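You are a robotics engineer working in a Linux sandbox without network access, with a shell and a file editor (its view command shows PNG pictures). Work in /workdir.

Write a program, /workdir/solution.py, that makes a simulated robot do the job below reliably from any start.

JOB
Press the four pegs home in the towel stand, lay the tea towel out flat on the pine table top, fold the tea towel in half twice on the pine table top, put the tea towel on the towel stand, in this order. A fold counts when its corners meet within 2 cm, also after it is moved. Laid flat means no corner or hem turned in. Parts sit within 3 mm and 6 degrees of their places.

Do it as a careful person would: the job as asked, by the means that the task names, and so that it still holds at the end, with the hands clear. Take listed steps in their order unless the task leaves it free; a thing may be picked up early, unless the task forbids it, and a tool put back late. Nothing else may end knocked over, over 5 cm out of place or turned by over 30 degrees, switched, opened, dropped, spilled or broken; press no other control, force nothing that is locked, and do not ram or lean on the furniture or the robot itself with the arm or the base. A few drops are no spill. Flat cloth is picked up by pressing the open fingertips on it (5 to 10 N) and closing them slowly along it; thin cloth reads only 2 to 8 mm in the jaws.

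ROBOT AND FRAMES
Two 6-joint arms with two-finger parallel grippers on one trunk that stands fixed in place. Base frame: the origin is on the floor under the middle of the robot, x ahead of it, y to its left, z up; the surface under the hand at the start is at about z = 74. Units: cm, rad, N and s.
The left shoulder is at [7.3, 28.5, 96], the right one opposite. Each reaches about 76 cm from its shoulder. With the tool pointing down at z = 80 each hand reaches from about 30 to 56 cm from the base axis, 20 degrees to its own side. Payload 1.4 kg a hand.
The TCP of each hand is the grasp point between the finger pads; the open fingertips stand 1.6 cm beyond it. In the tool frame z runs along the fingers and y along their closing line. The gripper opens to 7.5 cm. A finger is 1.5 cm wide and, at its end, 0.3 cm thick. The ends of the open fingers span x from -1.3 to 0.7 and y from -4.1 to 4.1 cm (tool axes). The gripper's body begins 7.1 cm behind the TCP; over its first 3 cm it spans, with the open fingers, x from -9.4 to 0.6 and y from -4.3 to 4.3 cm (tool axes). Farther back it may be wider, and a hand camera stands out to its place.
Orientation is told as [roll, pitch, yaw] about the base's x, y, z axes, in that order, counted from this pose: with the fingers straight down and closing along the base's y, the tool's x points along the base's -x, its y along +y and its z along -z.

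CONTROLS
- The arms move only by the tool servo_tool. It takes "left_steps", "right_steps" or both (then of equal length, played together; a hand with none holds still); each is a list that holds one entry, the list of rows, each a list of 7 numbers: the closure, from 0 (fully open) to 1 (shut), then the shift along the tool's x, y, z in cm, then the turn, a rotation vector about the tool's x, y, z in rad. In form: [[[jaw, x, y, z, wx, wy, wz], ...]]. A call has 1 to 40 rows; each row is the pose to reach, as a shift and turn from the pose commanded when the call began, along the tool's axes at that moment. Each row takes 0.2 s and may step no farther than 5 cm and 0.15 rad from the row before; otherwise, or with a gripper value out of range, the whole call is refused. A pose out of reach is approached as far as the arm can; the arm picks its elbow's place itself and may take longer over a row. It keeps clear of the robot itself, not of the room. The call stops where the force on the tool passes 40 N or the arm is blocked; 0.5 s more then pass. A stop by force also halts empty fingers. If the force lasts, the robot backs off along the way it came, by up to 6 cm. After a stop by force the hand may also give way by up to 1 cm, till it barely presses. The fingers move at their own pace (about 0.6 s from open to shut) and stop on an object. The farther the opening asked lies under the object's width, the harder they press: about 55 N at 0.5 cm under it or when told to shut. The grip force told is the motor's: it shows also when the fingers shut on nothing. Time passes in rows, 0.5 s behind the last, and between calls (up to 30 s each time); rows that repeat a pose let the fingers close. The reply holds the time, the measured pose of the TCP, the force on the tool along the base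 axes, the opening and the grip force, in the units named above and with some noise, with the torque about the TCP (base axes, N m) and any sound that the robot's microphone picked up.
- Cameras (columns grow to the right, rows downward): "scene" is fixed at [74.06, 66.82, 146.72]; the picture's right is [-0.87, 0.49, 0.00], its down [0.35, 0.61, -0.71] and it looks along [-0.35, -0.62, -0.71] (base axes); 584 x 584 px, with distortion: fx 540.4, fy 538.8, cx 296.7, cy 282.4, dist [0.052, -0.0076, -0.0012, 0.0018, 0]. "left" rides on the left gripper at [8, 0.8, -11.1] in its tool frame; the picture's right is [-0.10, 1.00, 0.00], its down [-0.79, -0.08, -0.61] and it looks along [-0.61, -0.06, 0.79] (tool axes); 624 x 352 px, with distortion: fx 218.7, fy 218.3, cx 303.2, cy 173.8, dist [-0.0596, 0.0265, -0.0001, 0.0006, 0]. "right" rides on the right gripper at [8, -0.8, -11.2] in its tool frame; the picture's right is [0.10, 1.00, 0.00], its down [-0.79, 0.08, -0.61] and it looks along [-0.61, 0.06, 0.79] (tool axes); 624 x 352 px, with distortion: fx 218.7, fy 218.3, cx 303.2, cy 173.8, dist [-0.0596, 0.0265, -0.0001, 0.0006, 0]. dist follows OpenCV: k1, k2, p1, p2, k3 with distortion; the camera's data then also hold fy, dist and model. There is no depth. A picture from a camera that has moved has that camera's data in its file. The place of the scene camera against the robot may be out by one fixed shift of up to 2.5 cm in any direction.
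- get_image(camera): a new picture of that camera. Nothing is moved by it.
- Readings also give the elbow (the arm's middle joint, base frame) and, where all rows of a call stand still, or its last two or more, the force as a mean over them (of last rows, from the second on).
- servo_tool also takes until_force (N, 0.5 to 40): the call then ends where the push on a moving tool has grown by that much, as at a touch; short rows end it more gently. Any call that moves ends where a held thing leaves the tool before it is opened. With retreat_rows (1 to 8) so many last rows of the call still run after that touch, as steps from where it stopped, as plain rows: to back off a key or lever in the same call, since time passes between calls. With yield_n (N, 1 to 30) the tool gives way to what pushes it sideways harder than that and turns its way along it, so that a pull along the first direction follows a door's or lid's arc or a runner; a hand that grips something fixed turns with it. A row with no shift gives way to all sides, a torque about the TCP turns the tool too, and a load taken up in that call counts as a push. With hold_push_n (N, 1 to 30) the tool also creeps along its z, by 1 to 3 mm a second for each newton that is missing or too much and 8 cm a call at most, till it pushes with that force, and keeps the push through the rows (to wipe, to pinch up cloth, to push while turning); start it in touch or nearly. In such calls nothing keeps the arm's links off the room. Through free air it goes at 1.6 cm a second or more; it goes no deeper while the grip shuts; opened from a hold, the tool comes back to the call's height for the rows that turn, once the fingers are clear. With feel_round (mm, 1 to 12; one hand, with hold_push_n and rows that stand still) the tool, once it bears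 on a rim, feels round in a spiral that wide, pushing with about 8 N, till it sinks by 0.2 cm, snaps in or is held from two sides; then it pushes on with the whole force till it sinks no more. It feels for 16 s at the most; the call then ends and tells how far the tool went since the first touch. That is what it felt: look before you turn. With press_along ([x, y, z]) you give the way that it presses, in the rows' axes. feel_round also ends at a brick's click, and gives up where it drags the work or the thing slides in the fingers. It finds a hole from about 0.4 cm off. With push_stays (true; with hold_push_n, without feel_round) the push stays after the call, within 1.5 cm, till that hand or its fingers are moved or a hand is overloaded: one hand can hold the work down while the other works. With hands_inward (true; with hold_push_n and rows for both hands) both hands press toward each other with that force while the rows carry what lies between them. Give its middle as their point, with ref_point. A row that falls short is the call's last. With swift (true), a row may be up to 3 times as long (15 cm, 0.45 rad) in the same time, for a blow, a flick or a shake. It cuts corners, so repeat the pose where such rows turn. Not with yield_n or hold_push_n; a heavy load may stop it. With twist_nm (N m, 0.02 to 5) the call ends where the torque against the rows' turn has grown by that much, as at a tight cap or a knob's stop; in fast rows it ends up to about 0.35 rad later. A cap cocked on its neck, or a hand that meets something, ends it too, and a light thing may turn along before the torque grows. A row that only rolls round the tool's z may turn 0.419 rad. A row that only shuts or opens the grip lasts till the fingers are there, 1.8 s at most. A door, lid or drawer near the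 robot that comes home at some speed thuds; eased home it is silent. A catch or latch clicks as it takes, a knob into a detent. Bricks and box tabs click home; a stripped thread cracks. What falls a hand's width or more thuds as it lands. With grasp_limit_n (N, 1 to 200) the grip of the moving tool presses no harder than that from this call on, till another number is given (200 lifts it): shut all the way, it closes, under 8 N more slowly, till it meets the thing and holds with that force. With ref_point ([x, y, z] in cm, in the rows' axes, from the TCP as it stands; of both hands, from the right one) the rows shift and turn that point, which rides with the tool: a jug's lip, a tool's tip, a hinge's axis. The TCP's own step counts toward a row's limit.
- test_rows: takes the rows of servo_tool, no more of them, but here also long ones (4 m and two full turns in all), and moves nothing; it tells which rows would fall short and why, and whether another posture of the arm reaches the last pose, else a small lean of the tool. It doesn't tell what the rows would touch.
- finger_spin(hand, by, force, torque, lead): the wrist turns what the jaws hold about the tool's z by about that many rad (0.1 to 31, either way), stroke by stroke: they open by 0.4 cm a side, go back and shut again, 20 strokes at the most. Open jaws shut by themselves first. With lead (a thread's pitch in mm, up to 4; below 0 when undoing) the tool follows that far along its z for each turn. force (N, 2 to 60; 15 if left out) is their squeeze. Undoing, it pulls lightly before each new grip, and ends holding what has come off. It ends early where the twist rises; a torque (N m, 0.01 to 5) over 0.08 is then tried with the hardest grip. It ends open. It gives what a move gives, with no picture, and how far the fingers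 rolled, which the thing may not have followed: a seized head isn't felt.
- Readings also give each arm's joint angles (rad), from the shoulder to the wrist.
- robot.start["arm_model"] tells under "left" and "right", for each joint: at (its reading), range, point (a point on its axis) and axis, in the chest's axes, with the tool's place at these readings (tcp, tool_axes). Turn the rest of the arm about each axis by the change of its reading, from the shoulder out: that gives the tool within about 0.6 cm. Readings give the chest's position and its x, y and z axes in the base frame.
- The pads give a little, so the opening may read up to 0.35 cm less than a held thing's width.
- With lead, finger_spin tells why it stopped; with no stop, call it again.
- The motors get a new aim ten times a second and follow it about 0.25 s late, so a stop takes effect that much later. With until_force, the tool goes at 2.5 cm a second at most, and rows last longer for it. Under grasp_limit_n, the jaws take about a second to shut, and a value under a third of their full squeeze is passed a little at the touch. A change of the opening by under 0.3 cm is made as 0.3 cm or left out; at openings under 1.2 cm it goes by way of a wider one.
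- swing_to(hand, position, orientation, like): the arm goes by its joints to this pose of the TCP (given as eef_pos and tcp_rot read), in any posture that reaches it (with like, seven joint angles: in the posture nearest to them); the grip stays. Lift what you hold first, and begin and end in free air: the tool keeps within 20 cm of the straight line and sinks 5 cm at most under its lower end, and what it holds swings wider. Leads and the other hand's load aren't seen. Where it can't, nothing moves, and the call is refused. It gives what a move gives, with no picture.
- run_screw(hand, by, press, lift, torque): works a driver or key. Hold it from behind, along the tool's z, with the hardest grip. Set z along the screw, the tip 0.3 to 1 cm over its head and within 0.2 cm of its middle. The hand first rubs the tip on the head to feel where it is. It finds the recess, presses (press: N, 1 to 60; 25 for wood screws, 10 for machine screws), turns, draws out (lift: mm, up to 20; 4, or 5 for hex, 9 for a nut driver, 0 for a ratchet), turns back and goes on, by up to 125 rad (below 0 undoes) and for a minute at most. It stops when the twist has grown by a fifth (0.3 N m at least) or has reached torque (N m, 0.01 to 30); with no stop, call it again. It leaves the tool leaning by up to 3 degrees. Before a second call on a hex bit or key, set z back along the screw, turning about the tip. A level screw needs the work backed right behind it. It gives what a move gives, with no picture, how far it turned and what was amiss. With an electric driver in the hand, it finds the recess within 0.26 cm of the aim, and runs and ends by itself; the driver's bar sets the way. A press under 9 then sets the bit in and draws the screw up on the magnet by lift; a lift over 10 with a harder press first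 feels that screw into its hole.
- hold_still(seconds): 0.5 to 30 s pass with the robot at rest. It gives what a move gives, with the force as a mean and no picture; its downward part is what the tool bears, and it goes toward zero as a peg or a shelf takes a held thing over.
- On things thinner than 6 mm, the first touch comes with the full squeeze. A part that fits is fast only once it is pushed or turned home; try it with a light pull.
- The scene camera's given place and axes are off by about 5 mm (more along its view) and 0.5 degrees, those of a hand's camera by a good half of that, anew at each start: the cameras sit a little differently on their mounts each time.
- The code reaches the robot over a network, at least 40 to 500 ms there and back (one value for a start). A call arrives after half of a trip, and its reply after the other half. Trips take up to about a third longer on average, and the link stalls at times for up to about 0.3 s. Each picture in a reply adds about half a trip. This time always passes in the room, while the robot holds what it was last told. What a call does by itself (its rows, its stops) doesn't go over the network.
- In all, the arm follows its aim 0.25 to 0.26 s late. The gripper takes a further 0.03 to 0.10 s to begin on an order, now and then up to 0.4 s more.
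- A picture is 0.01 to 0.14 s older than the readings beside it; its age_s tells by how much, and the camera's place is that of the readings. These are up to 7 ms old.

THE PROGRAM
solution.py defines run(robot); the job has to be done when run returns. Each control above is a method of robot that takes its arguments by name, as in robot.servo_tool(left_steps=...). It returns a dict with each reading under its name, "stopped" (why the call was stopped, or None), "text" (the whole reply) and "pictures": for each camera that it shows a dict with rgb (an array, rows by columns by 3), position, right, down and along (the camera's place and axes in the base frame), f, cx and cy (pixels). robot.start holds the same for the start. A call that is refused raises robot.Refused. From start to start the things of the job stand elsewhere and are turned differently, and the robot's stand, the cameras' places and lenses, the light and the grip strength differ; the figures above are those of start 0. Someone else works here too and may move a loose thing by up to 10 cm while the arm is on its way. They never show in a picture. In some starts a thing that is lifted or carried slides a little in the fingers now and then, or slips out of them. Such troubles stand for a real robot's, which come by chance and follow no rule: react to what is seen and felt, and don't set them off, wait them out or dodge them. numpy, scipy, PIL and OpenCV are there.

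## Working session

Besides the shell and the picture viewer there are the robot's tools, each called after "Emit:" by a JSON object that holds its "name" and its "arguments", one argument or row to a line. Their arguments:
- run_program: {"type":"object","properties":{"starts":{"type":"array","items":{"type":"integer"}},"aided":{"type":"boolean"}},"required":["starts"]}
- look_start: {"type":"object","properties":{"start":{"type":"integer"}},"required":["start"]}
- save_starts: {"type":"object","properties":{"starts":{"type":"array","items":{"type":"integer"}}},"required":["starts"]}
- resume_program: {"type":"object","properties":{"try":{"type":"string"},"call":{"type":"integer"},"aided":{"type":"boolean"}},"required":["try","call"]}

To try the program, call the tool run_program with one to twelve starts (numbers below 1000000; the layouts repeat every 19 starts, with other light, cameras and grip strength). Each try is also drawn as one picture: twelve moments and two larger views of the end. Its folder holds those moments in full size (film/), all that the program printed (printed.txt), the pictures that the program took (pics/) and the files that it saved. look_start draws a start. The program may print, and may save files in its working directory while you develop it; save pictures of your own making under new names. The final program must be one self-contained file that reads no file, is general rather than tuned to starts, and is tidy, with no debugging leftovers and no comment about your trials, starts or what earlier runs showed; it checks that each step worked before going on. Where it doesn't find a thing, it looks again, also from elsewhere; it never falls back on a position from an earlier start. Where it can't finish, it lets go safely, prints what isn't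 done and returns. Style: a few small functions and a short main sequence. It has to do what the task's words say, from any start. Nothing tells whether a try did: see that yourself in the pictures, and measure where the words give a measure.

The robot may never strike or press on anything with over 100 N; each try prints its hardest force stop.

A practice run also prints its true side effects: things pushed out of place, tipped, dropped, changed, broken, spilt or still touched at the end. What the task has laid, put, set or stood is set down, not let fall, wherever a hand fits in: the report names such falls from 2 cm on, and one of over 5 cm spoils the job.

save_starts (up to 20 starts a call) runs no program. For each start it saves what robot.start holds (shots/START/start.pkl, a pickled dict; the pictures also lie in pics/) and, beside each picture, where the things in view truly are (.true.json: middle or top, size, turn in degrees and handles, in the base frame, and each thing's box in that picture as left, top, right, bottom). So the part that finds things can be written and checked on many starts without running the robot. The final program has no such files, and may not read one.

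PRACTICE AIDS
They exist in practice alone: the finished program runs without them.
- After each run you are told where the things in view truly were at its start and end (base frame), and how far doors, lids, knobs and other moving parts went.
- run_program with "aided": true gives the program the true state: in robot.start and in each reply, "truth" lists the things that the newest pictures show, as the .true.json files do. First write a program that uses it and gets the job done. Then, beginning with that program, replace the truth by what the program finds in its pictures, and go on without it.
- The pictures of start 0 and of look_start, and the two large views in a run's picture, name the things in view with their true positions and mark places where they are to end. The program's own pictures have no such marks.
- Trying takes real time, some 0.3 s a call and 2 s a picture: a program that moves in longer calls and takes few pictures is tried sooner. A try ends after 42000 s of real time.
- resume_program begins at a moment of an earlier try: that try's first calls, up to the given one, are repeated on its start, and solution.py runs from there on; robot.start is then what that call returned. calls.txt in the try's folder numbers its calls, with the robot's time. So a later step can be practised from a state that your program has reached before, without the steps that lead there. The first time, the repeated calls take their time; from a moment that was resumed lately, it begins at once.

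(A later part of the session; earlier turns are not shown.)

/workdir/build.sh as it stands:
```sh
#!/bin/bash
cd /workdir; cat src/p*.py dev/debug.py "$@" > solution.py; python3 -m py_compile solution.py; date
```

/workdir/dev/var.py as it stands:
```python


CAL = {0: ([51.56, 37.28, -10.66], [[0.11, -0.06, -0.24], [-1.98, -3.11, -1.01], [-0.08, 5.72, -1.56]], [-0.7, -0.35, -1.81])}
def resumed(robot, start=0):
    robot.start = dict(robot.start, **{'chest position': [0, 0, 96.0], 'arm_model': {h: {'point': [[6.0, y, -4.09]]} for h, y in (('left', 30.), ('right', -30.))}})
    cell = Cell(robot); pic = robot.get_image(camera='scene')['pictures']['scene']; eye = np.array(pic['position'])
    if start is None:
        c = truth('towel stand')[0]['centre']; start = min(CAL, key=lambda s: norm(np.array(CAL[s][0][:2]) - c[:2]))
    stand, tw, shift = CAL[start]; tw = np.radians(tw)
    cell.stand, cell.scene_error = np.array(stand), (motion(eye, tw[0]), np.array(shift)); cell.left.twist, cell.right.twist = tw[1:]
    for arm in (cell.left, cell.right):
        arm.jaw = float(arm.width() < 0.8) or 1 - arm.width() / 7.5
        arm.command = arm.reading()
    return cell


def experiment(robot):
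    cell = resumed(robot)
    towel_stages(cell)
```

```bash
cd /workdir; wc -l src/*.py dev/*.py; cat dev/c.sh
```

```text
    79 src/p1_base.py
    93 src/p2_view.py
   114 src/p3_find.py
    80 src/p4_cloth.py
   192 src/p5_arm.py
    91 src/p6_cell.py
   185 src/p7_pegs.py
   423 src/p8_towel.py
    15 src/p9_main.py
    12 dev/an.py
     8 dev/an2.py
    31 dev/c1.py
    21 dev/c2.py
    24 dev/c3.py
    23 dev/c4.py
    41 dev/c5.py
    72 dev/c6.py
     1 dev/cases.py
    57 dev/clib.py
    16 dev/cv.py
    50 dev/debug.py
    13 dev/dj.py
    27 dev/dv.py
    15 dev/e1.py
     6 dev/e2.py
    18 dev/e3.py
    21 dev/e4.py
    41 dev/e5.py
    40 dev/e6.py
    21 dev/e7.py
    17 dev/e8.py
     7 dev/ed.py
    15 dev/f1.py
    16 dev/fl.py
   168 dev/flib.py
     4 dev/g1.py
    28 dev/geo.py
    61 dev/glib.py
    25 dev/k1.py
    23 dev/k10.py
    11 dev/k11.py
     8 dev/k12.py
    27 dev/k2.py
    41 dev/k3.py
     3 dev/k4.py
    19 dev/k5.py
     3 dev/k6.py
    23 dev/k7.py
    20 dev/k8.py
     3 dev/k9.py
    36 dev/kin.py
   162 dev/klib.py
    15 dev/lay.py
     7 dev/mk.py
     8 dev/near.py
     8 dev/pi.py
    15 dev/pi2.py
     7 dev/r2.py
    14 dev/r3.py
    13 dev/rl.py
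    32 dev/rlib.py
     8 dev/sc.py
    18 dev/sh.py
    19 dev/sheet.py
    82 dev/spy.py
     8 dev/stack.py
    14 dev/su.py
    19 dev/t1.py
    21 dev/t10.py
    13 dev/t11.py
    24 dev/t12.py
     8 dev/t13.py
    11 dev/t14.py
    28 dev/t15.py
    47 dev/t16.py
    13 dev/t17.py
    13 dev/t18.py
     3 dev/t19.py
    16 dev/t2.py
     9 dev/t20.py
     6 dev/t21.py
     8 dev/t22.py
    15 dev/t23.py
     5 dev/t24.py
     9 dev/t25.py
    19 dev/t26.py
     7 dev/t27.py
    15 dev/t28.py
    18 dev/t29.py
    15 dev/t3.py
    11 dev/t30.py
     8 dev/t31.py
    16 dev/t32.py
    12 dev/t4.py
    11 dev/t41.py
    16 dev/t5.py
    42 dev/t6.py
    18 dev/t7.py
    14 dev/t8.py
     9 dev/t9.py
    16 dev/top.py
    75 dev/track.py
    10 dev/tuck.py
    19 dev/var.py
    21 dev/var0.py
    78 dev/vlib.py
    58 dev/wlib.py
    23 dev/x1.py
    15 dev/x2.py
    12 dev/x3.py
    46 dev/x4.py
    12 dev/x5.py
    85 dev/xlib.py
    11 dev/zoom.py
  3798 total
#!/bin/bash
# c.sh ["experiment body"]: build src + diagnostics (+ resume experiment)
cd /workdir
if [ -n "$1" ]; then sed -n '1,/^    return cell/p' dev/clib.py > dev/var.py; printf 'def experiment(robot):\n    %s\n' "$1" >> dev/var.py; ./build.sh dev/spy.py dev/var.py; else ./build.sh dev/spy.py; fi
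```

```bash
cd /workdir; cat src/p1_base.py src/p2_view.py src/p3_find.py
```

```text
"""Pegs into the towel stand, tea towel laid flat, folded twice and put on the stand."""
import contextlib
import copy
import itertools
import re
from functools import partial, reduce

import cv2
import numpy as np
from scipy.optimize import least_squares
from scipy.spatial.transform import Rotation

TABLE = 74.0
BOARD = TABLE + 1.7
BOARD_HALF, HOLE_HALF, HOLE_RADIUS = 14.0, 12.25, 0.92
PEG_LENGTH, PEG_RADIUS = 6.0, 0.9
TOWEL_LENGTH, TOWEL_WIDTH = 40.0, 34.0
TRAY = np.array([[4.5, 11, 0], [-4.5, 11, 0], [-4.5, -11, 0], [4.5, -11, 0]])
UP = np.array([0.0, 0.0, 1.0])
DOWN = np.diag([-1.0, 1.0, -1.0])
RANDOM = np.random.default_rng(0)


class Trouble(Exception):
    """A step could not be done."""


# ---------------------------------------------------------------- geometry

def rot(vector):
    return Rotation.from_rotvec(np.array(vector, float)).as_matrix()


def rotvec(matrix):
    return Rotation.from_matrix(matrix).as_rotvec()


def norm(vector):
    return np.linalg.norm(vector, axis=-1)


def unit(vector):
    return vector / (norm(vector)[..., None] + 1e-9)


def at(point, z):
    return np.array([point[0], point[1], z], float)


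def way(degrees):
    """The level direction with this heading."""
    angle = np.radians(degrees)
    return np.stack([np.cos(angle), np.sin(angle), 0 * angle], -1)


def heading(vector):
    return np.degrees(np.arctan2(vector[1], vector[0]))


def motion(pivot, vector):
    """The turn by a rotation vector about pivot, as a 4 x 4 matrix."""
    matrix = np.eye(4)
    matrix[:3, :3] = rot(vector)
    matrix[:3, 3] = pivot - matrix[:3, :3] @ pivot
    return matrix


def moved(matrix, point, axes):
    return matrix[:3, :3] @ point + matrix[:3, 3], matrix[:3, :3] @ axes


def lean(towards, degrees):
    """The turn that swings downward fingers towards a heading."""
    return rot(way(towards - 90.0) * np.radians(degrees))


def hand(facing):
    """Fingers straight down, the hand's camera looking towards this heading."""
    return rot(UP * np.radians(facing)) @ DOWN


# ---------------------------------------------------------------- pictures

class View:
    """A picture with the place of its camera."""

    def __init__(self, picture):
        self.rgb = picture["rgb"].astype(np.float32)
        self.eye = np.array(picture["position"], float)
        self.axes = np.array([picture[k] for k in ("right", "down", "along")], float)
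        self.focal, self.middle = np.array([picture["f"], picture["fy"]]), np.array([picture["cx"], picture["cy"]])
        self.dist = picture["dist"]
        self.hidden = np.zeros(self.rgb.shape[:2], np.uint8)

    def corrected(self, error, shift=0.0):
        view, (eye, axes) = copy.copy(self), moved(error, self.eye, self.axes.T)
        view.eye, view.axes = eye + shift, axes.T
        return view

    def project(self, points):
        local = (np.asarray(points) - self.eye) @ self.axes.T
        depth = np.maximum(local[..., 2], 1e-3)
        x, y = np.clip(local[..., 0] / depth, -3, 3), np.clip(local[..., 1] / depth, -3, 3)
        k1, k2, p1, p2, k3 = self.dist
        r2 = np.minimum(x * x + y * y, 3.5)
        gain = 1 + r2 * (k1 + r2 * (k2 + r2 * k3))
        u = x * gain + 2 * p1 * x * y + p2 * (r2 + 2 * x * x)
        v = y * gain + 2 * p2 * x * y + p1 * (r2 + 2 * y * y)
        return np.stack([u, v], -1) * self.focal + self.middle

    def slide(self, points, z):
        """The points moved along their lines of sight to the height z."""
        rays = np.asarray(points) - self.eye
        return self.eye + rays * (z - self.eye[2]) / rays[..., 2:]

    def hide(self, points, margin=7):
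        """Marks the convex hull of the points as not to be looked at."""
        hull = cv2.convexHull(np.round(self.project(points)).astype(np.int32))
        cv2.fillConvexPoly(self.hidden, hull, 1)
        cv2.polylines(self.hidden, [hull], True, 1, margin)

    def tones(self, blur):
        """The blurred colours over the brightness around them; not a number where hidden."""
        around = cv2.blur(cv2.blur(self.rgb.mean(2), (31, 31)), (31, 31)) + 20
        tones = cv2.GaussianBlur(self.rgb, (0, 0), blur) / around[..., None]
        tones[self.hidden > 0] = np.nan
        return tones


def sample(image, pixels):
    pixels = pixels.astype(np.float32)
    return cv2.remap(image, pixels[..., 0], pixels[..., 1], cv2.INTER_LINEAR, borderValue=(np.nan,) * 4)


def edge_merit(view, outlines, merit, blur):
    """How well each point of each convex outline lies on an edge; merit judges the tones inside and outside."""
    pixels, tones = view.project(outlines), view.tones(blur)
    outward = unit(np.gradient(pixels, axis=1)[..., ::-1] * [1, -1])
    sense = np.sign(((pixels - pixels.mean(1, keepdims=True)) * outward).sum((1, 2)))
    outward *= 1.4 * blur * sense[:, None, None]
    return np.nan_to_num(merit(sample(tones, pixels - outward), sample(tones, pixels + outward)))


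def fit(view, outline, merit, guess, spread, blur=2.0, count=3000):
    """Searches guess +- spread for the values whose outline lies best on edges. Gives them and their merit."""
    guess, spread = np.array(guess, float), np.array(spread, float)
    tries = guess + spread * RANDOM.uniform(-1, 1, (count, len(guess)))
    for width in np.geomspace(blur, 0.8, 9):
        merits = edge_merit(view, outline(tries), merit, width).mean(1)
        best = tries[np.argsort(-merits)[:24]]
        pick = RANDOM.integers(0, len(best), (3, 600))
        tries = best[pick[0] // 2] + 0.6 * (best[pick[1]] - best[pick[2]])
        tries += 0.008 * width * spread * RANDOM.normal(size=tries.shape)
        tries = np.clip(np.r_[best, tries], guess - spread, guess + spread)
    note(view, outline(best[:1])[0], merits.max(), best[0])
    return best[0], merits.max()


def black_inside(inside, outside):
    return np.tanh(np.maximum(0.8 - inside.sum(-1) / (outside.sum(-1) + 1e-3), 0) / 0.3)


def browner_inside(inside, outside):
    return np.tanh((outside - inside) @ [-0.1, 0.6, 0.5] / 0.2)


def any_edge(inside, outside):
    return np.tanh(norm(outside - inside) / 0.4)


def note(*a):
    pass


# ---------------------------------------------------------------- finding the stand and the pegs

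def square(stand, half, z):
    """The corners of a square about the middle of a stand, which is given as x, y and heading."""
    return at(stand, z) + half * np.sqrt(2) * way(stand[2] + 45 + 90 * np.arange(4.0))


def on_board(values, points):
    """Points given about the middle of a board's top, for each row of values: x, y, z, heading and two tilts."""
    axes = Rotation.from_euler("zxy", values[:, 3:], degrees=True).as_matrix()
    return values[:, None, :3] + points @ axes.swapaxes(1, 2)


def fit_board(view, tilt):
    """The place of the stand's board as a view shows it, seemingly tilted by up to tilt; or None."""
    out = way(np.repeat(90 * np.arange(4.0), 14))
    rim = BOARD_HALF * out + np.tile(np.linspace(-1, 1, 14), 4)[:, None] * (BOARD_HALF - 0.7) * np.cross(UP, out)

    def outline(v):
        top = on_board(v, rim)
        facing = ((view.eye - top) * (on_board(v, rim + out) - top)).sum(-1) > 0
        return top - (BOARD - TABLE) * facing[..., None] * UP

    found, _ = fit(view, outline, browner_inside, [54, 32, BOARD, 0, 0, 0], [17, 24, 0, 47, 0, 0], blur=6, count=9000)
    for blur in (4, 2):
        found, merit = fit(view, outline, browner_inside, found, [2.5, 2.5, 3, 5, tilt, tilt], blur)
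    return found if merit > 0.4 else None


def find_stand(view):
    """The stand's x, y and heading, or None."""
    found = fit_board(view, 0)
    return None if found is None else np.r_[view.slide(found[:3], BOARD)[:2], found[3]]


def find_hole(view, guess, spread, least=0.45):
    """The middle of a hole near guess and at its height, or None."""
    rim = guess + HOLE_RADIUS * way(np.arange(0, 360, 10.0))
    shift, merit = fit(view, lambda v: rim + v[:, None], black_inside, [0, 0, 0], [spread, spread, 0], blur=1.5)
    return guess + shift if merit > least else None


def peg_outline(eye, middles, axes):
    """Outlines of pegs with these middles and directions."""
    axes = np.broadcast_to(unit(axes), middles.shape)
    side = PEG_RADIUS * unit(np.cross(axes, eye - middles))
    near, half = np.cross(side, axes), PEG_LENGTH / 2 - 0.05
    level = ((eye - middles) * axes).sum(1)[:, None]
    angles = np.linspace(0.25, np.pi - 0.25, 9)[:, None, None]
    run = np.linspace(0.4 - half, half - 0.4, 11)[:, None, None]
    parts = []
    for end in (1, -1):
        bulge = end * np.sign(level + end * half) * near
        parts += [end * (side * np.cos(angles) - half * axes) + bulge * np.sin(angles), end * (run * axes - side)]
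    return middles[:, None] + np.concatenate(parts).swapaxes(0, 1)


def peg_edge(inside, outside):
    """An edge with bare wood inside it."""
    red, green, blue = np.moveaxis(inside / (inside.sum(-1, keepdims=True) + 0.1), -1, 0)
    return any_edge(inside, outside) * np.clip((red - blue) / 0.06, 0, 1) * np.clip((0.2 - red + green) / 0.05, 0, 1)


def find_standing_peg(view, foot, spread, count=3000, least=0.12):
    """The foot of an upright peg within spread of foot and at its height, or None."""
    def outline(v):
        return peg_outline(view.eye, v, UP)

    rise = PEG_LENGTH / 2 * UP
    middle, _ = fit(view, outline, peg_edge, foot + rise, at(spread * np.ones(2), 0), count=count)
    middle, merit = fit(view, outline, peg_edge, middle, [0.6, 0.6, 0.6], blur=1.2, count=1000)
    return at(middle, foot[2]) if merit > least else None


def find_foot(view, foot):
    """Where the foot of the upright peg in the fingers shows, near the given place; that place if it doesn't."""
    rim = np.roll(peg_outline(view.eye, (foot + PEG_LENGTH / 2 * UP)[None], UP)[0], 2, axis=0)[:13]
    shift, merit = fit(view, lambda v: rim + v[:, None], any_edge, [0, 0, 0], [0.7, 0.7, 0], blur=1.5, count=1000)
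    return foot + shift if merit > 0.2 else foot


def find_miss(view, foot, hole):
    """The way from a peg's foot on the board to the hole under it, by the black crescent beside the foot."""
    away = unit(at(foot - view.eye, 0))
    axes, patch = np.array([away, np.cross(UP, away)]), np.float32([[3, 3], [3, -3], [-3, -3], [-3, 3]])
    corners = view.project(foot + patch @ axes).astype(np.float32)
    grid = np.stack(np.meshgrid(*map(np.arange, corners.min(0).round(), corners.max(0))), -1).astype(np.float32)
    u, v = np.moveaxis(cv2.perspectiveTransform(grid, cv2.getPerspectiveTransform(corners, patch)), -1, 0).astype(float)
    guess, distance = axes @ (hole - foot), away @ (foot - view.eye)
    used = ((np.hypot(u - guess[0], v - guess[1]) < 1.45) | (np.hypot(u, v) < 1.3)) & (u < 0.7)
    grey = sample(view.rgb.mean(2), grid)[used]
    grey, shade = grey / np.median(grey), np.exp(-(v / 0.7) ** 2)

    def drawn(edge, blur):
        return cv2.GaussianBlur(np.clip(0.5 - edge / (np.hypot(*np.gradient(edge)) + 1e-6), 0, 1), (0, 0), blur)

    def misfit(x):
        du, dv = u - x[0], v - x[1]
        peg_rim = np.hypot(np.minimum(du, 0), dv) - PEG_RADIUS * (1 + np.maximum(du, 0) / distance)
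        peg = drawn(peg_rim, x[4])
        board = 1 - drawn(np.minimum(peg_rim, np.hypot(du - x[2], dv - x[3]) - HOLE_RADIUS), x[4])
        tones = [peg * k for k in (1, v, v * v, shade)] + [board * k for k in (1, u, v, v * v, shade, u * shade)]
        tones, rest = np.stack(tones, -1)[used], grey - 0.13 * (1 - board - peg)[used]
        return np.r_[tones @ np.linalg.lstsq(tones, rest, rcond=None)[0] - rest, 2 * x[:2], 2 * (x[4] - 0.8)]

    bounds = [-1, -1, -3, -3, 0.4], [1, 1, 3, 3, 1.5]
    best = min((least_squares(misfit, [0, 0, *np.clip(start, -2, 2), 0.8], bounds=bounds, loss="soft_l1", f_scale=0.1,
                              x_scale=0.1, max_nfev=25) for start in (guess, [-0.3, 0.3], [-0.3, -0.3])),
               key=lambda result: result.cost)
    chamfer = 0.17 * min(distance / (view.eye - foot)[2], 1.6)
    log('   fit', best.x, best.cost)
    return (best.x[2:4] + [chamfer, 0]) @ axes
```

```bash
cd /workdir; cat src/p4_cloth.py src/p5_arm.py
```

```text
# ---------------------------------------------------------------- finding the towel and room to fold it

def redness(view, points):
    """How much redder than the rest of the view it is at these points; not a number where they aren't seen."""
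    red, green, blue = np.moveaxis(cv2.GaussianBlur(view.rgb, (0, 0), 0.6) + 12, -1, 0)
    image = np.where(view.hidden, np.nan, np.log(red * blue / green ** 2))
    return sample(image - np.nanpercentile(image, 30), view.project(points))


def towel_rim(views, middle, half, pitch):
    """The outline of the largest red patch within half of middle and at its height, and which points of it are sure.

    Later views fill in what the first one doesn't show."""
    steps = np.arange(-half, half, pitch)
    grid = middle + np.stack([*np.meshgrid(steps, steps), np.zeros((len(steps), len(steps)))], -1)
    red = reduce(lambda old, new: np.where(np.isnan(old), new, old), [redness(view, grid) for view in views])
    stripes = cv2.getStructuringElement(cv2.MORPH_ELLIPSE, (int(3.8 / pitch) | 1,) * 2)
    limit = max(0.5 * np.median(np.append(red[red > 0.3], 0.3)), 0.24)
    mask = cv2.morphologyEx(cv2.medianBlur(np.uint8(red > limit), 3), cv2.MORPH_CLOSE, stripes)
    patches = cv2.findContours(mask, cv2.RETR_EXTERNAL, cv2.CHAIN_APPROX_NONE)[0]
    columns, rows = max(patches, key=cv2.contourArea, default=np.zeros((0, 1, 2), int))[:, 0].T
    unseen = cv2.dilate(np.uint8(np.isnan(red)), np.ones((7, 7)), borderValue=1)
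    return grid[rows, columns], unseen[rows, columns] == 0


def matched(view, first, z):
    """The view pitched a little, so that the towel shows in it where it does in the first one."""
    grid = np.array([[(x, y, z) for x in range(30, 110)] for y in range(-45, 45)], float)
    red = np.minimum(redness(first, grid), 0.5)
    views = [view.corrected(motion(view.eye, angle * view.axes[0])) for angle in np.linspace(-0.06, 0.06, 17)]
    misfits = [np.nan_to_num(abs(np.minimum(redness(view, grid), 0.5) - red), nan=0.05).mean() for view in views]
    return views[np.argmin(misfits)]


def find_towel(views, z):
    """The towel's corners, anticlockwise from the near left one, and the area it covers; or None."""
    rim, sure = towel_rim(views, np.array([62, 0, z]), 58, 0.2)
    if len(rim) < 200 or not sure.all():
        return None
    corners = rim[(rim @ way(135 + 90 * np.arange(4)).T).argmax(0)]
    for k in 3 * [0, 1, 2, 3]:
        corners[k] = rim[(rim @ np.cross(corners[k - 3] - corners[k - 1], UP)).argmax()]
    nearest = np.argmin((corners + np.roll(corners, -1, 0))[:, 0])
    return np.roll(corners, -nearest, 0), cv2.contourArea(np.float32(rim[:, :2]))


def find_corner(view, guess, inward, spread=4.0):
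    """The tip of a corner within spread of guess and at its height, with the cloth lying towards inward; or None."""
    rim, sure = towel_rim([view], guess, spread + 8, 0.08)
    depths = np.where(norm(rim - guess) < spread + 0.5, rim @ way(inward), np.inf)
    if not np.isfinite(depths).any():
        return None
    close = norm(rim - rim[depths.argmin()]) < 1
    tip = rim[close & (depths < depths.min() + 0.2)].mean(0)
    return tip if sure[close].all() and norm(tip - guess) < spread else None


def corner_heading(view, tip, guess):
    """The heading from a corner's tip into the cloth, midway between its hems."""
    spokes = towel_rim([view], tip, 10, 0.08)[0] - tip
    angles = (heading(spokes[abs(norm(spokes) - 3.2) < 0.6].T) - guess + 180) % 360 - 180
    return guess + (np.percentile(angles, [20, 80]).mean() if len(angles) else 0)


def find_tray(view):
    """The corners of the empty tray, or None."""
    rim = np.concatenate([np.linspace(a, b, 14)[1:-1] for a, b in zip(TRAY, np.roll(TRAY, -1, 0))])
    found, merit = fit(view, lambda v: on_board(v, rim), black_inside, [40, -27, TABLE + 1, 0, 0, 0],
                       [10, 15, 0, 25, 0, 0], blur=5, count=9000)
    return on_board(found[None], TRAY)[0] if merit > 0.2 else None


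def find_edge(view, guess, inward, spread):
    """The point across from guess on the table's edge, with the table lying towards inward; or None."""
    line = at(guess, TABLE) + np.r_[np.arange(-12, 13)[:, None] * way(inward + 90), [60 * way(inward)]]
    found, merit = fit(view, lambda v: line + v[:, None] * way(inward),
                       lambda inside, outside: black_inside(outside, inside), [0], [spread], count=200)
    return at(guess, TABLE) + (found[0] + 0.2) * way(inward) if merit > 0.25 else None


# ---------------------------------------------------------------- the arms

FINGER, OPENING = 1.6, 7.5
STIFFNESS = 1900.0, 7800.0, 7800.0


class Arm:
    """One arm. A pose is a pair of the TCP's place and the tool's axes, corrected for the wrist's measured twist."""

    def __init__(self, robot, side):
        self.robot, self.side, self.state = robot, side, robot.start
        self.root = at(robot.start["arm_model"][side]["point"][0], robot.start["chest position"][2])
        self.twist, self.jaw = np.zeros(3), float(self.width() < 7)
        self.command, self.adrift, self.sounds = self.reading(), False, ""

    def width(self):
        return self.state[self.side + "_gripper_width"]

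    def reading(self):
        turn = Rotation.from_euler("xyz", self.state[self.side + "_tcp_rot"]).as_matrix() @ DOWN
        return np.array(self.state[self.side + "_eef_pos"], float), turn

    def joints(self, point, turn):
        """For a pose: the places of shoulder, wrist and hub, and the axes of the two joints between the last two."""
        hub = point - 16.55 * turn[:, 2] - 4.4 * turn[:, 0]
        out = unit(at(hub - self.root, 0))
        across = np.cross(UP, out)
        down = unit(turn[:, 2] - across * (turn[:, 2] @ across))
        return self.root + 2 * out, hub - 7.4 * down, hub, across, np.cross(across, down)

    def reaches(self, point, turn, margin=1.5):
        point, turn = self.as_read(point, turn)
        shoulder, wrist, hub, across, back = self.joints(point, turn)
        span, out = min(norm(wrist - shoulder), 51.5), np.cross(across, UP)
        forearm = np.arctan2((wrist - shoulder)[2], (wrist - shoulder) @ out) - np.arccos((span - 62 / span) / 50.4)
        pitch = np.arctan2((hub - wrist) @ out, (wrist - hub)[2])
        return span < 51.45 - margin and forearm - pitch < 0.17 and back @ turn[:, 0] > np.cos(2.0)

    def error(self, point, turn, twist):
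        """What takes a pose as read to the true one if the wrist's joints are off by twist.

        The readings are right in place, though not in angle, for fingers that point straight down ahead."""
        def bend(point, turn):
            _, wrist, hub, across, back = self.joints(point, turn)
            return motion(wrist, twist[1] * across) @ motion(hub, twist[0] * back + twist[2] * turn[:, 2])

        ahead, error = self.root + [35, 0, -15], bend(point, turn)
        error[:3, 3] += ahead - moved(bend(ahead, DOWN), ahead, DOWN)[0]
        return error

    def as_true(self, point, turn):
        return moved(self.error(point, turn, self.twist), point, turn)

    def as_read(self, point, turn):
        pose = point, turn
        for _ in range(2):
            pose = moved(np.linalg.inv(self.error(*pose, self.twist)), point, turn)
        return pose

    def pose(self):
        return self.as_true(*self.reading())

    def tip(self):
        point, turn = self.pose()
        return point + FINGER * turn[:, 2]

    def goal(self):
        return self.as_true(*self.command)

    def outward(self, point, tilt):
        """The pose at point whose fingers lean away from the shoulder by tilt."""
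        facing = heading(np.asarray(point) - self.root)
        return np.array(point, float), lean(facing, tilt) @ hand(facing)

    def least_tilt(self, point, least=5):
        return next((tilt for tilt in range(least, 60, 2)
                     if self.reaches(*self.outward(point, tilt), np.interp(tilt, [30, 40], [2.6, 1.5]))), 60)

    def placed(self, tip, turn, towards=None, margins=(2.5, 1.0)):
        """The pose with the fingertips at tip, turned so but leaning as much as the reach asks for."""
        towards = heading(tip - self.root) if towards is None else towards
        for margin, tilt in itertools.product(margins, sorted(range(-30, 70, 2), key=abs)):
            if self.reaches(*tip_at(tip, lean(towards, tilt) @ turn), margin):
                return tip_at(tip, lean(towards, tilt) @ turn)
        return tip_at(tip, turn)

    def can_take(self, *poses):
        """Whether the arm gets through these poses without meeting the robot."""
        rows = copy.copy(self).rows(poses, [])
        return "would fall short" not in self.robot.test_rows(**{self.side + "_steps": rows})["text"]

    def pressing(self, point, turn, force):
        """The pose to command so that the soft joints press straight down with force at this pose."""
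        shoulder, wrist = self.joints(point, turn)[:2]
        pose = point, turn
        for pivot, stiffness in zip((wrist, self.state[self.side + "_elbow"], shoulder), STIFFNESS):
            pose = moved(motion(pivot, np.cross(point - pivot, -force * UP) / stiffness), *pose)
        return pose

    def rows(self, poses, jaws):
        (origin, axes), rows = self.command, []
        for k, pose in enumerate(poses):
            point, turn = self.command = self.as_read(*pose)
            self.jaw = jaws[k] if k < len(jaws) else self.jaw
            rows.append([self.jaw, *(axes.T @ (point - origin)), *rotvec(axes.T @ turn)])
        return [rows]

    def move(self, *poses, **options):
        move({self: poses}, **options)

    def grip(self, jaw):
        self.move(self.goal(), jaw=jaw)

    def shift(self, vector, **options):
        point, turn = self.goal()
        self.move((point + vector, turn), **options)

    def anchor(self):
        """In free air: makes the commanded pose known again after a call that was cut short."""
        if self.adrift:
            point, turn = self.command
            with contextlib.suppress(self.robot.Refused):
                self.state = self.robot.swing_to(
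                    hand=self.side, position=list(point), like=self.state[self.side + "_joint angles"],
                    orientation=list(Rotation.from_matrix(turn @ DOWN).as_euler("xyz")))
                self.adrift = False

    def look(self):
        self.state = self.robot.hold_still(seconds=0.5)
        view = View(self.robot.get_image(camera=self.side)["pictures"][self.side])
        point, turn = self.reading()
        parts = [itertools.product((-9, -0.2), (-5.3, 5.3), (-7, -10))]
        for side in (-1, 1):
            inner = side * self.width() / 2
            parts.append([*itertools.product((-1.3, 0.8), (inner, inner + side * 0.4), [1.8]),
                          *itertools.product((-4, 0.8), (inner, inner + side * 2.6), [-6]),
                          *itertools.product((-9, 0.5), (inner - side * 2, inner + side * 2.6), [-7.5])])
        for part in parts:
            view.hide(point + np.array(list(part)) @ turn.T)
        self.view = view.corrected(self.error(point, turn, self.twist))
        return self.view


def play(paths, jaws=None, **options):
    """Runs one row for each pose of each arm's path, with the jaws listed for it. Gives the rows left, and why."""
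    count = max(map(len, paths.values()))
    for first in range(0, count, 40):
        steps = {arm.side + "_steps": arm.rows(path[first:first + 40], (jaws or {}).get(arm, [])[first:])
                 for arm, path in paths.items()}
        reply = next(iter(paths)).robot.servo_tool(**steps, **options)
        for arm in paths:
            arm.state = reply
            arm.sounds += reply.get("heard") or ""
        why = reply["stopped"] or next((f"{key}: {reply[key]}" for key in reply if "out of reach" in key), None)
        if why:
            for arm in paths:
                arm.command, arm.adrift = arm.reading(), True
            row = re.search(r"row (\d+)", why)
            return max(count - first - int(row[1] if row else 1), 1), why
    return 0, None


def tip_at(tip, turn):
    return tip - FINGER * turn[:, 2], turn


def between(first, last, share):
    return first[0] + share * (last[0] - first[0]), first[1] @ rot(share * rotvec(first[1].T @ last[1]))


def move(stations, jaw=None, step=4.0, rest=1, patience=3):
    """Takes the arms together through their lists of poses, in straight lines; goes on after a harmless stop."""
    paths = {arm: [arm.goal()] for arm in stations}
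    for poses in zip(*stations.values()):
        legs = [(path[-1], pose) for path, pose in zip(paths.values(), poses)]
        count = 1 + int(max(max(norm(b[0] - a[0]) / step, norm(rotvec(a[1].T @ b[1])) / 0.13) for a, b in legs))
        for path, leg in zip(paths.values(), legs):
            path += [between(*leg, (i + 1) / count) for i in range(count)]
    left, why = play({arm: path[1:] + path[-1:] * rest for arm, path in paths.items()},
                     None if jaw is None else {arm: [jaw] for arm in paths})
    if why and max(norm(arm.goal()[0] - path[-1][0]) for arm, path in paths.items()) + 2 * ("reach" not in why) > 1:
        patience -= 1 if "reach" in why or "left the tool" in why else 2
        if patience < 0:
            raise Trouble(why)
        move({arm: path[-max(left - rest, 1):] for arm, path in paths.items()}, None, step + 0.1, rest, patience)


def together(*stations, **options):
    """Moves the arms through stations that each give a pose for every arm."""
    move({arm: [station[arm] for station in stations] for arm in stations[0]}, **options)
```

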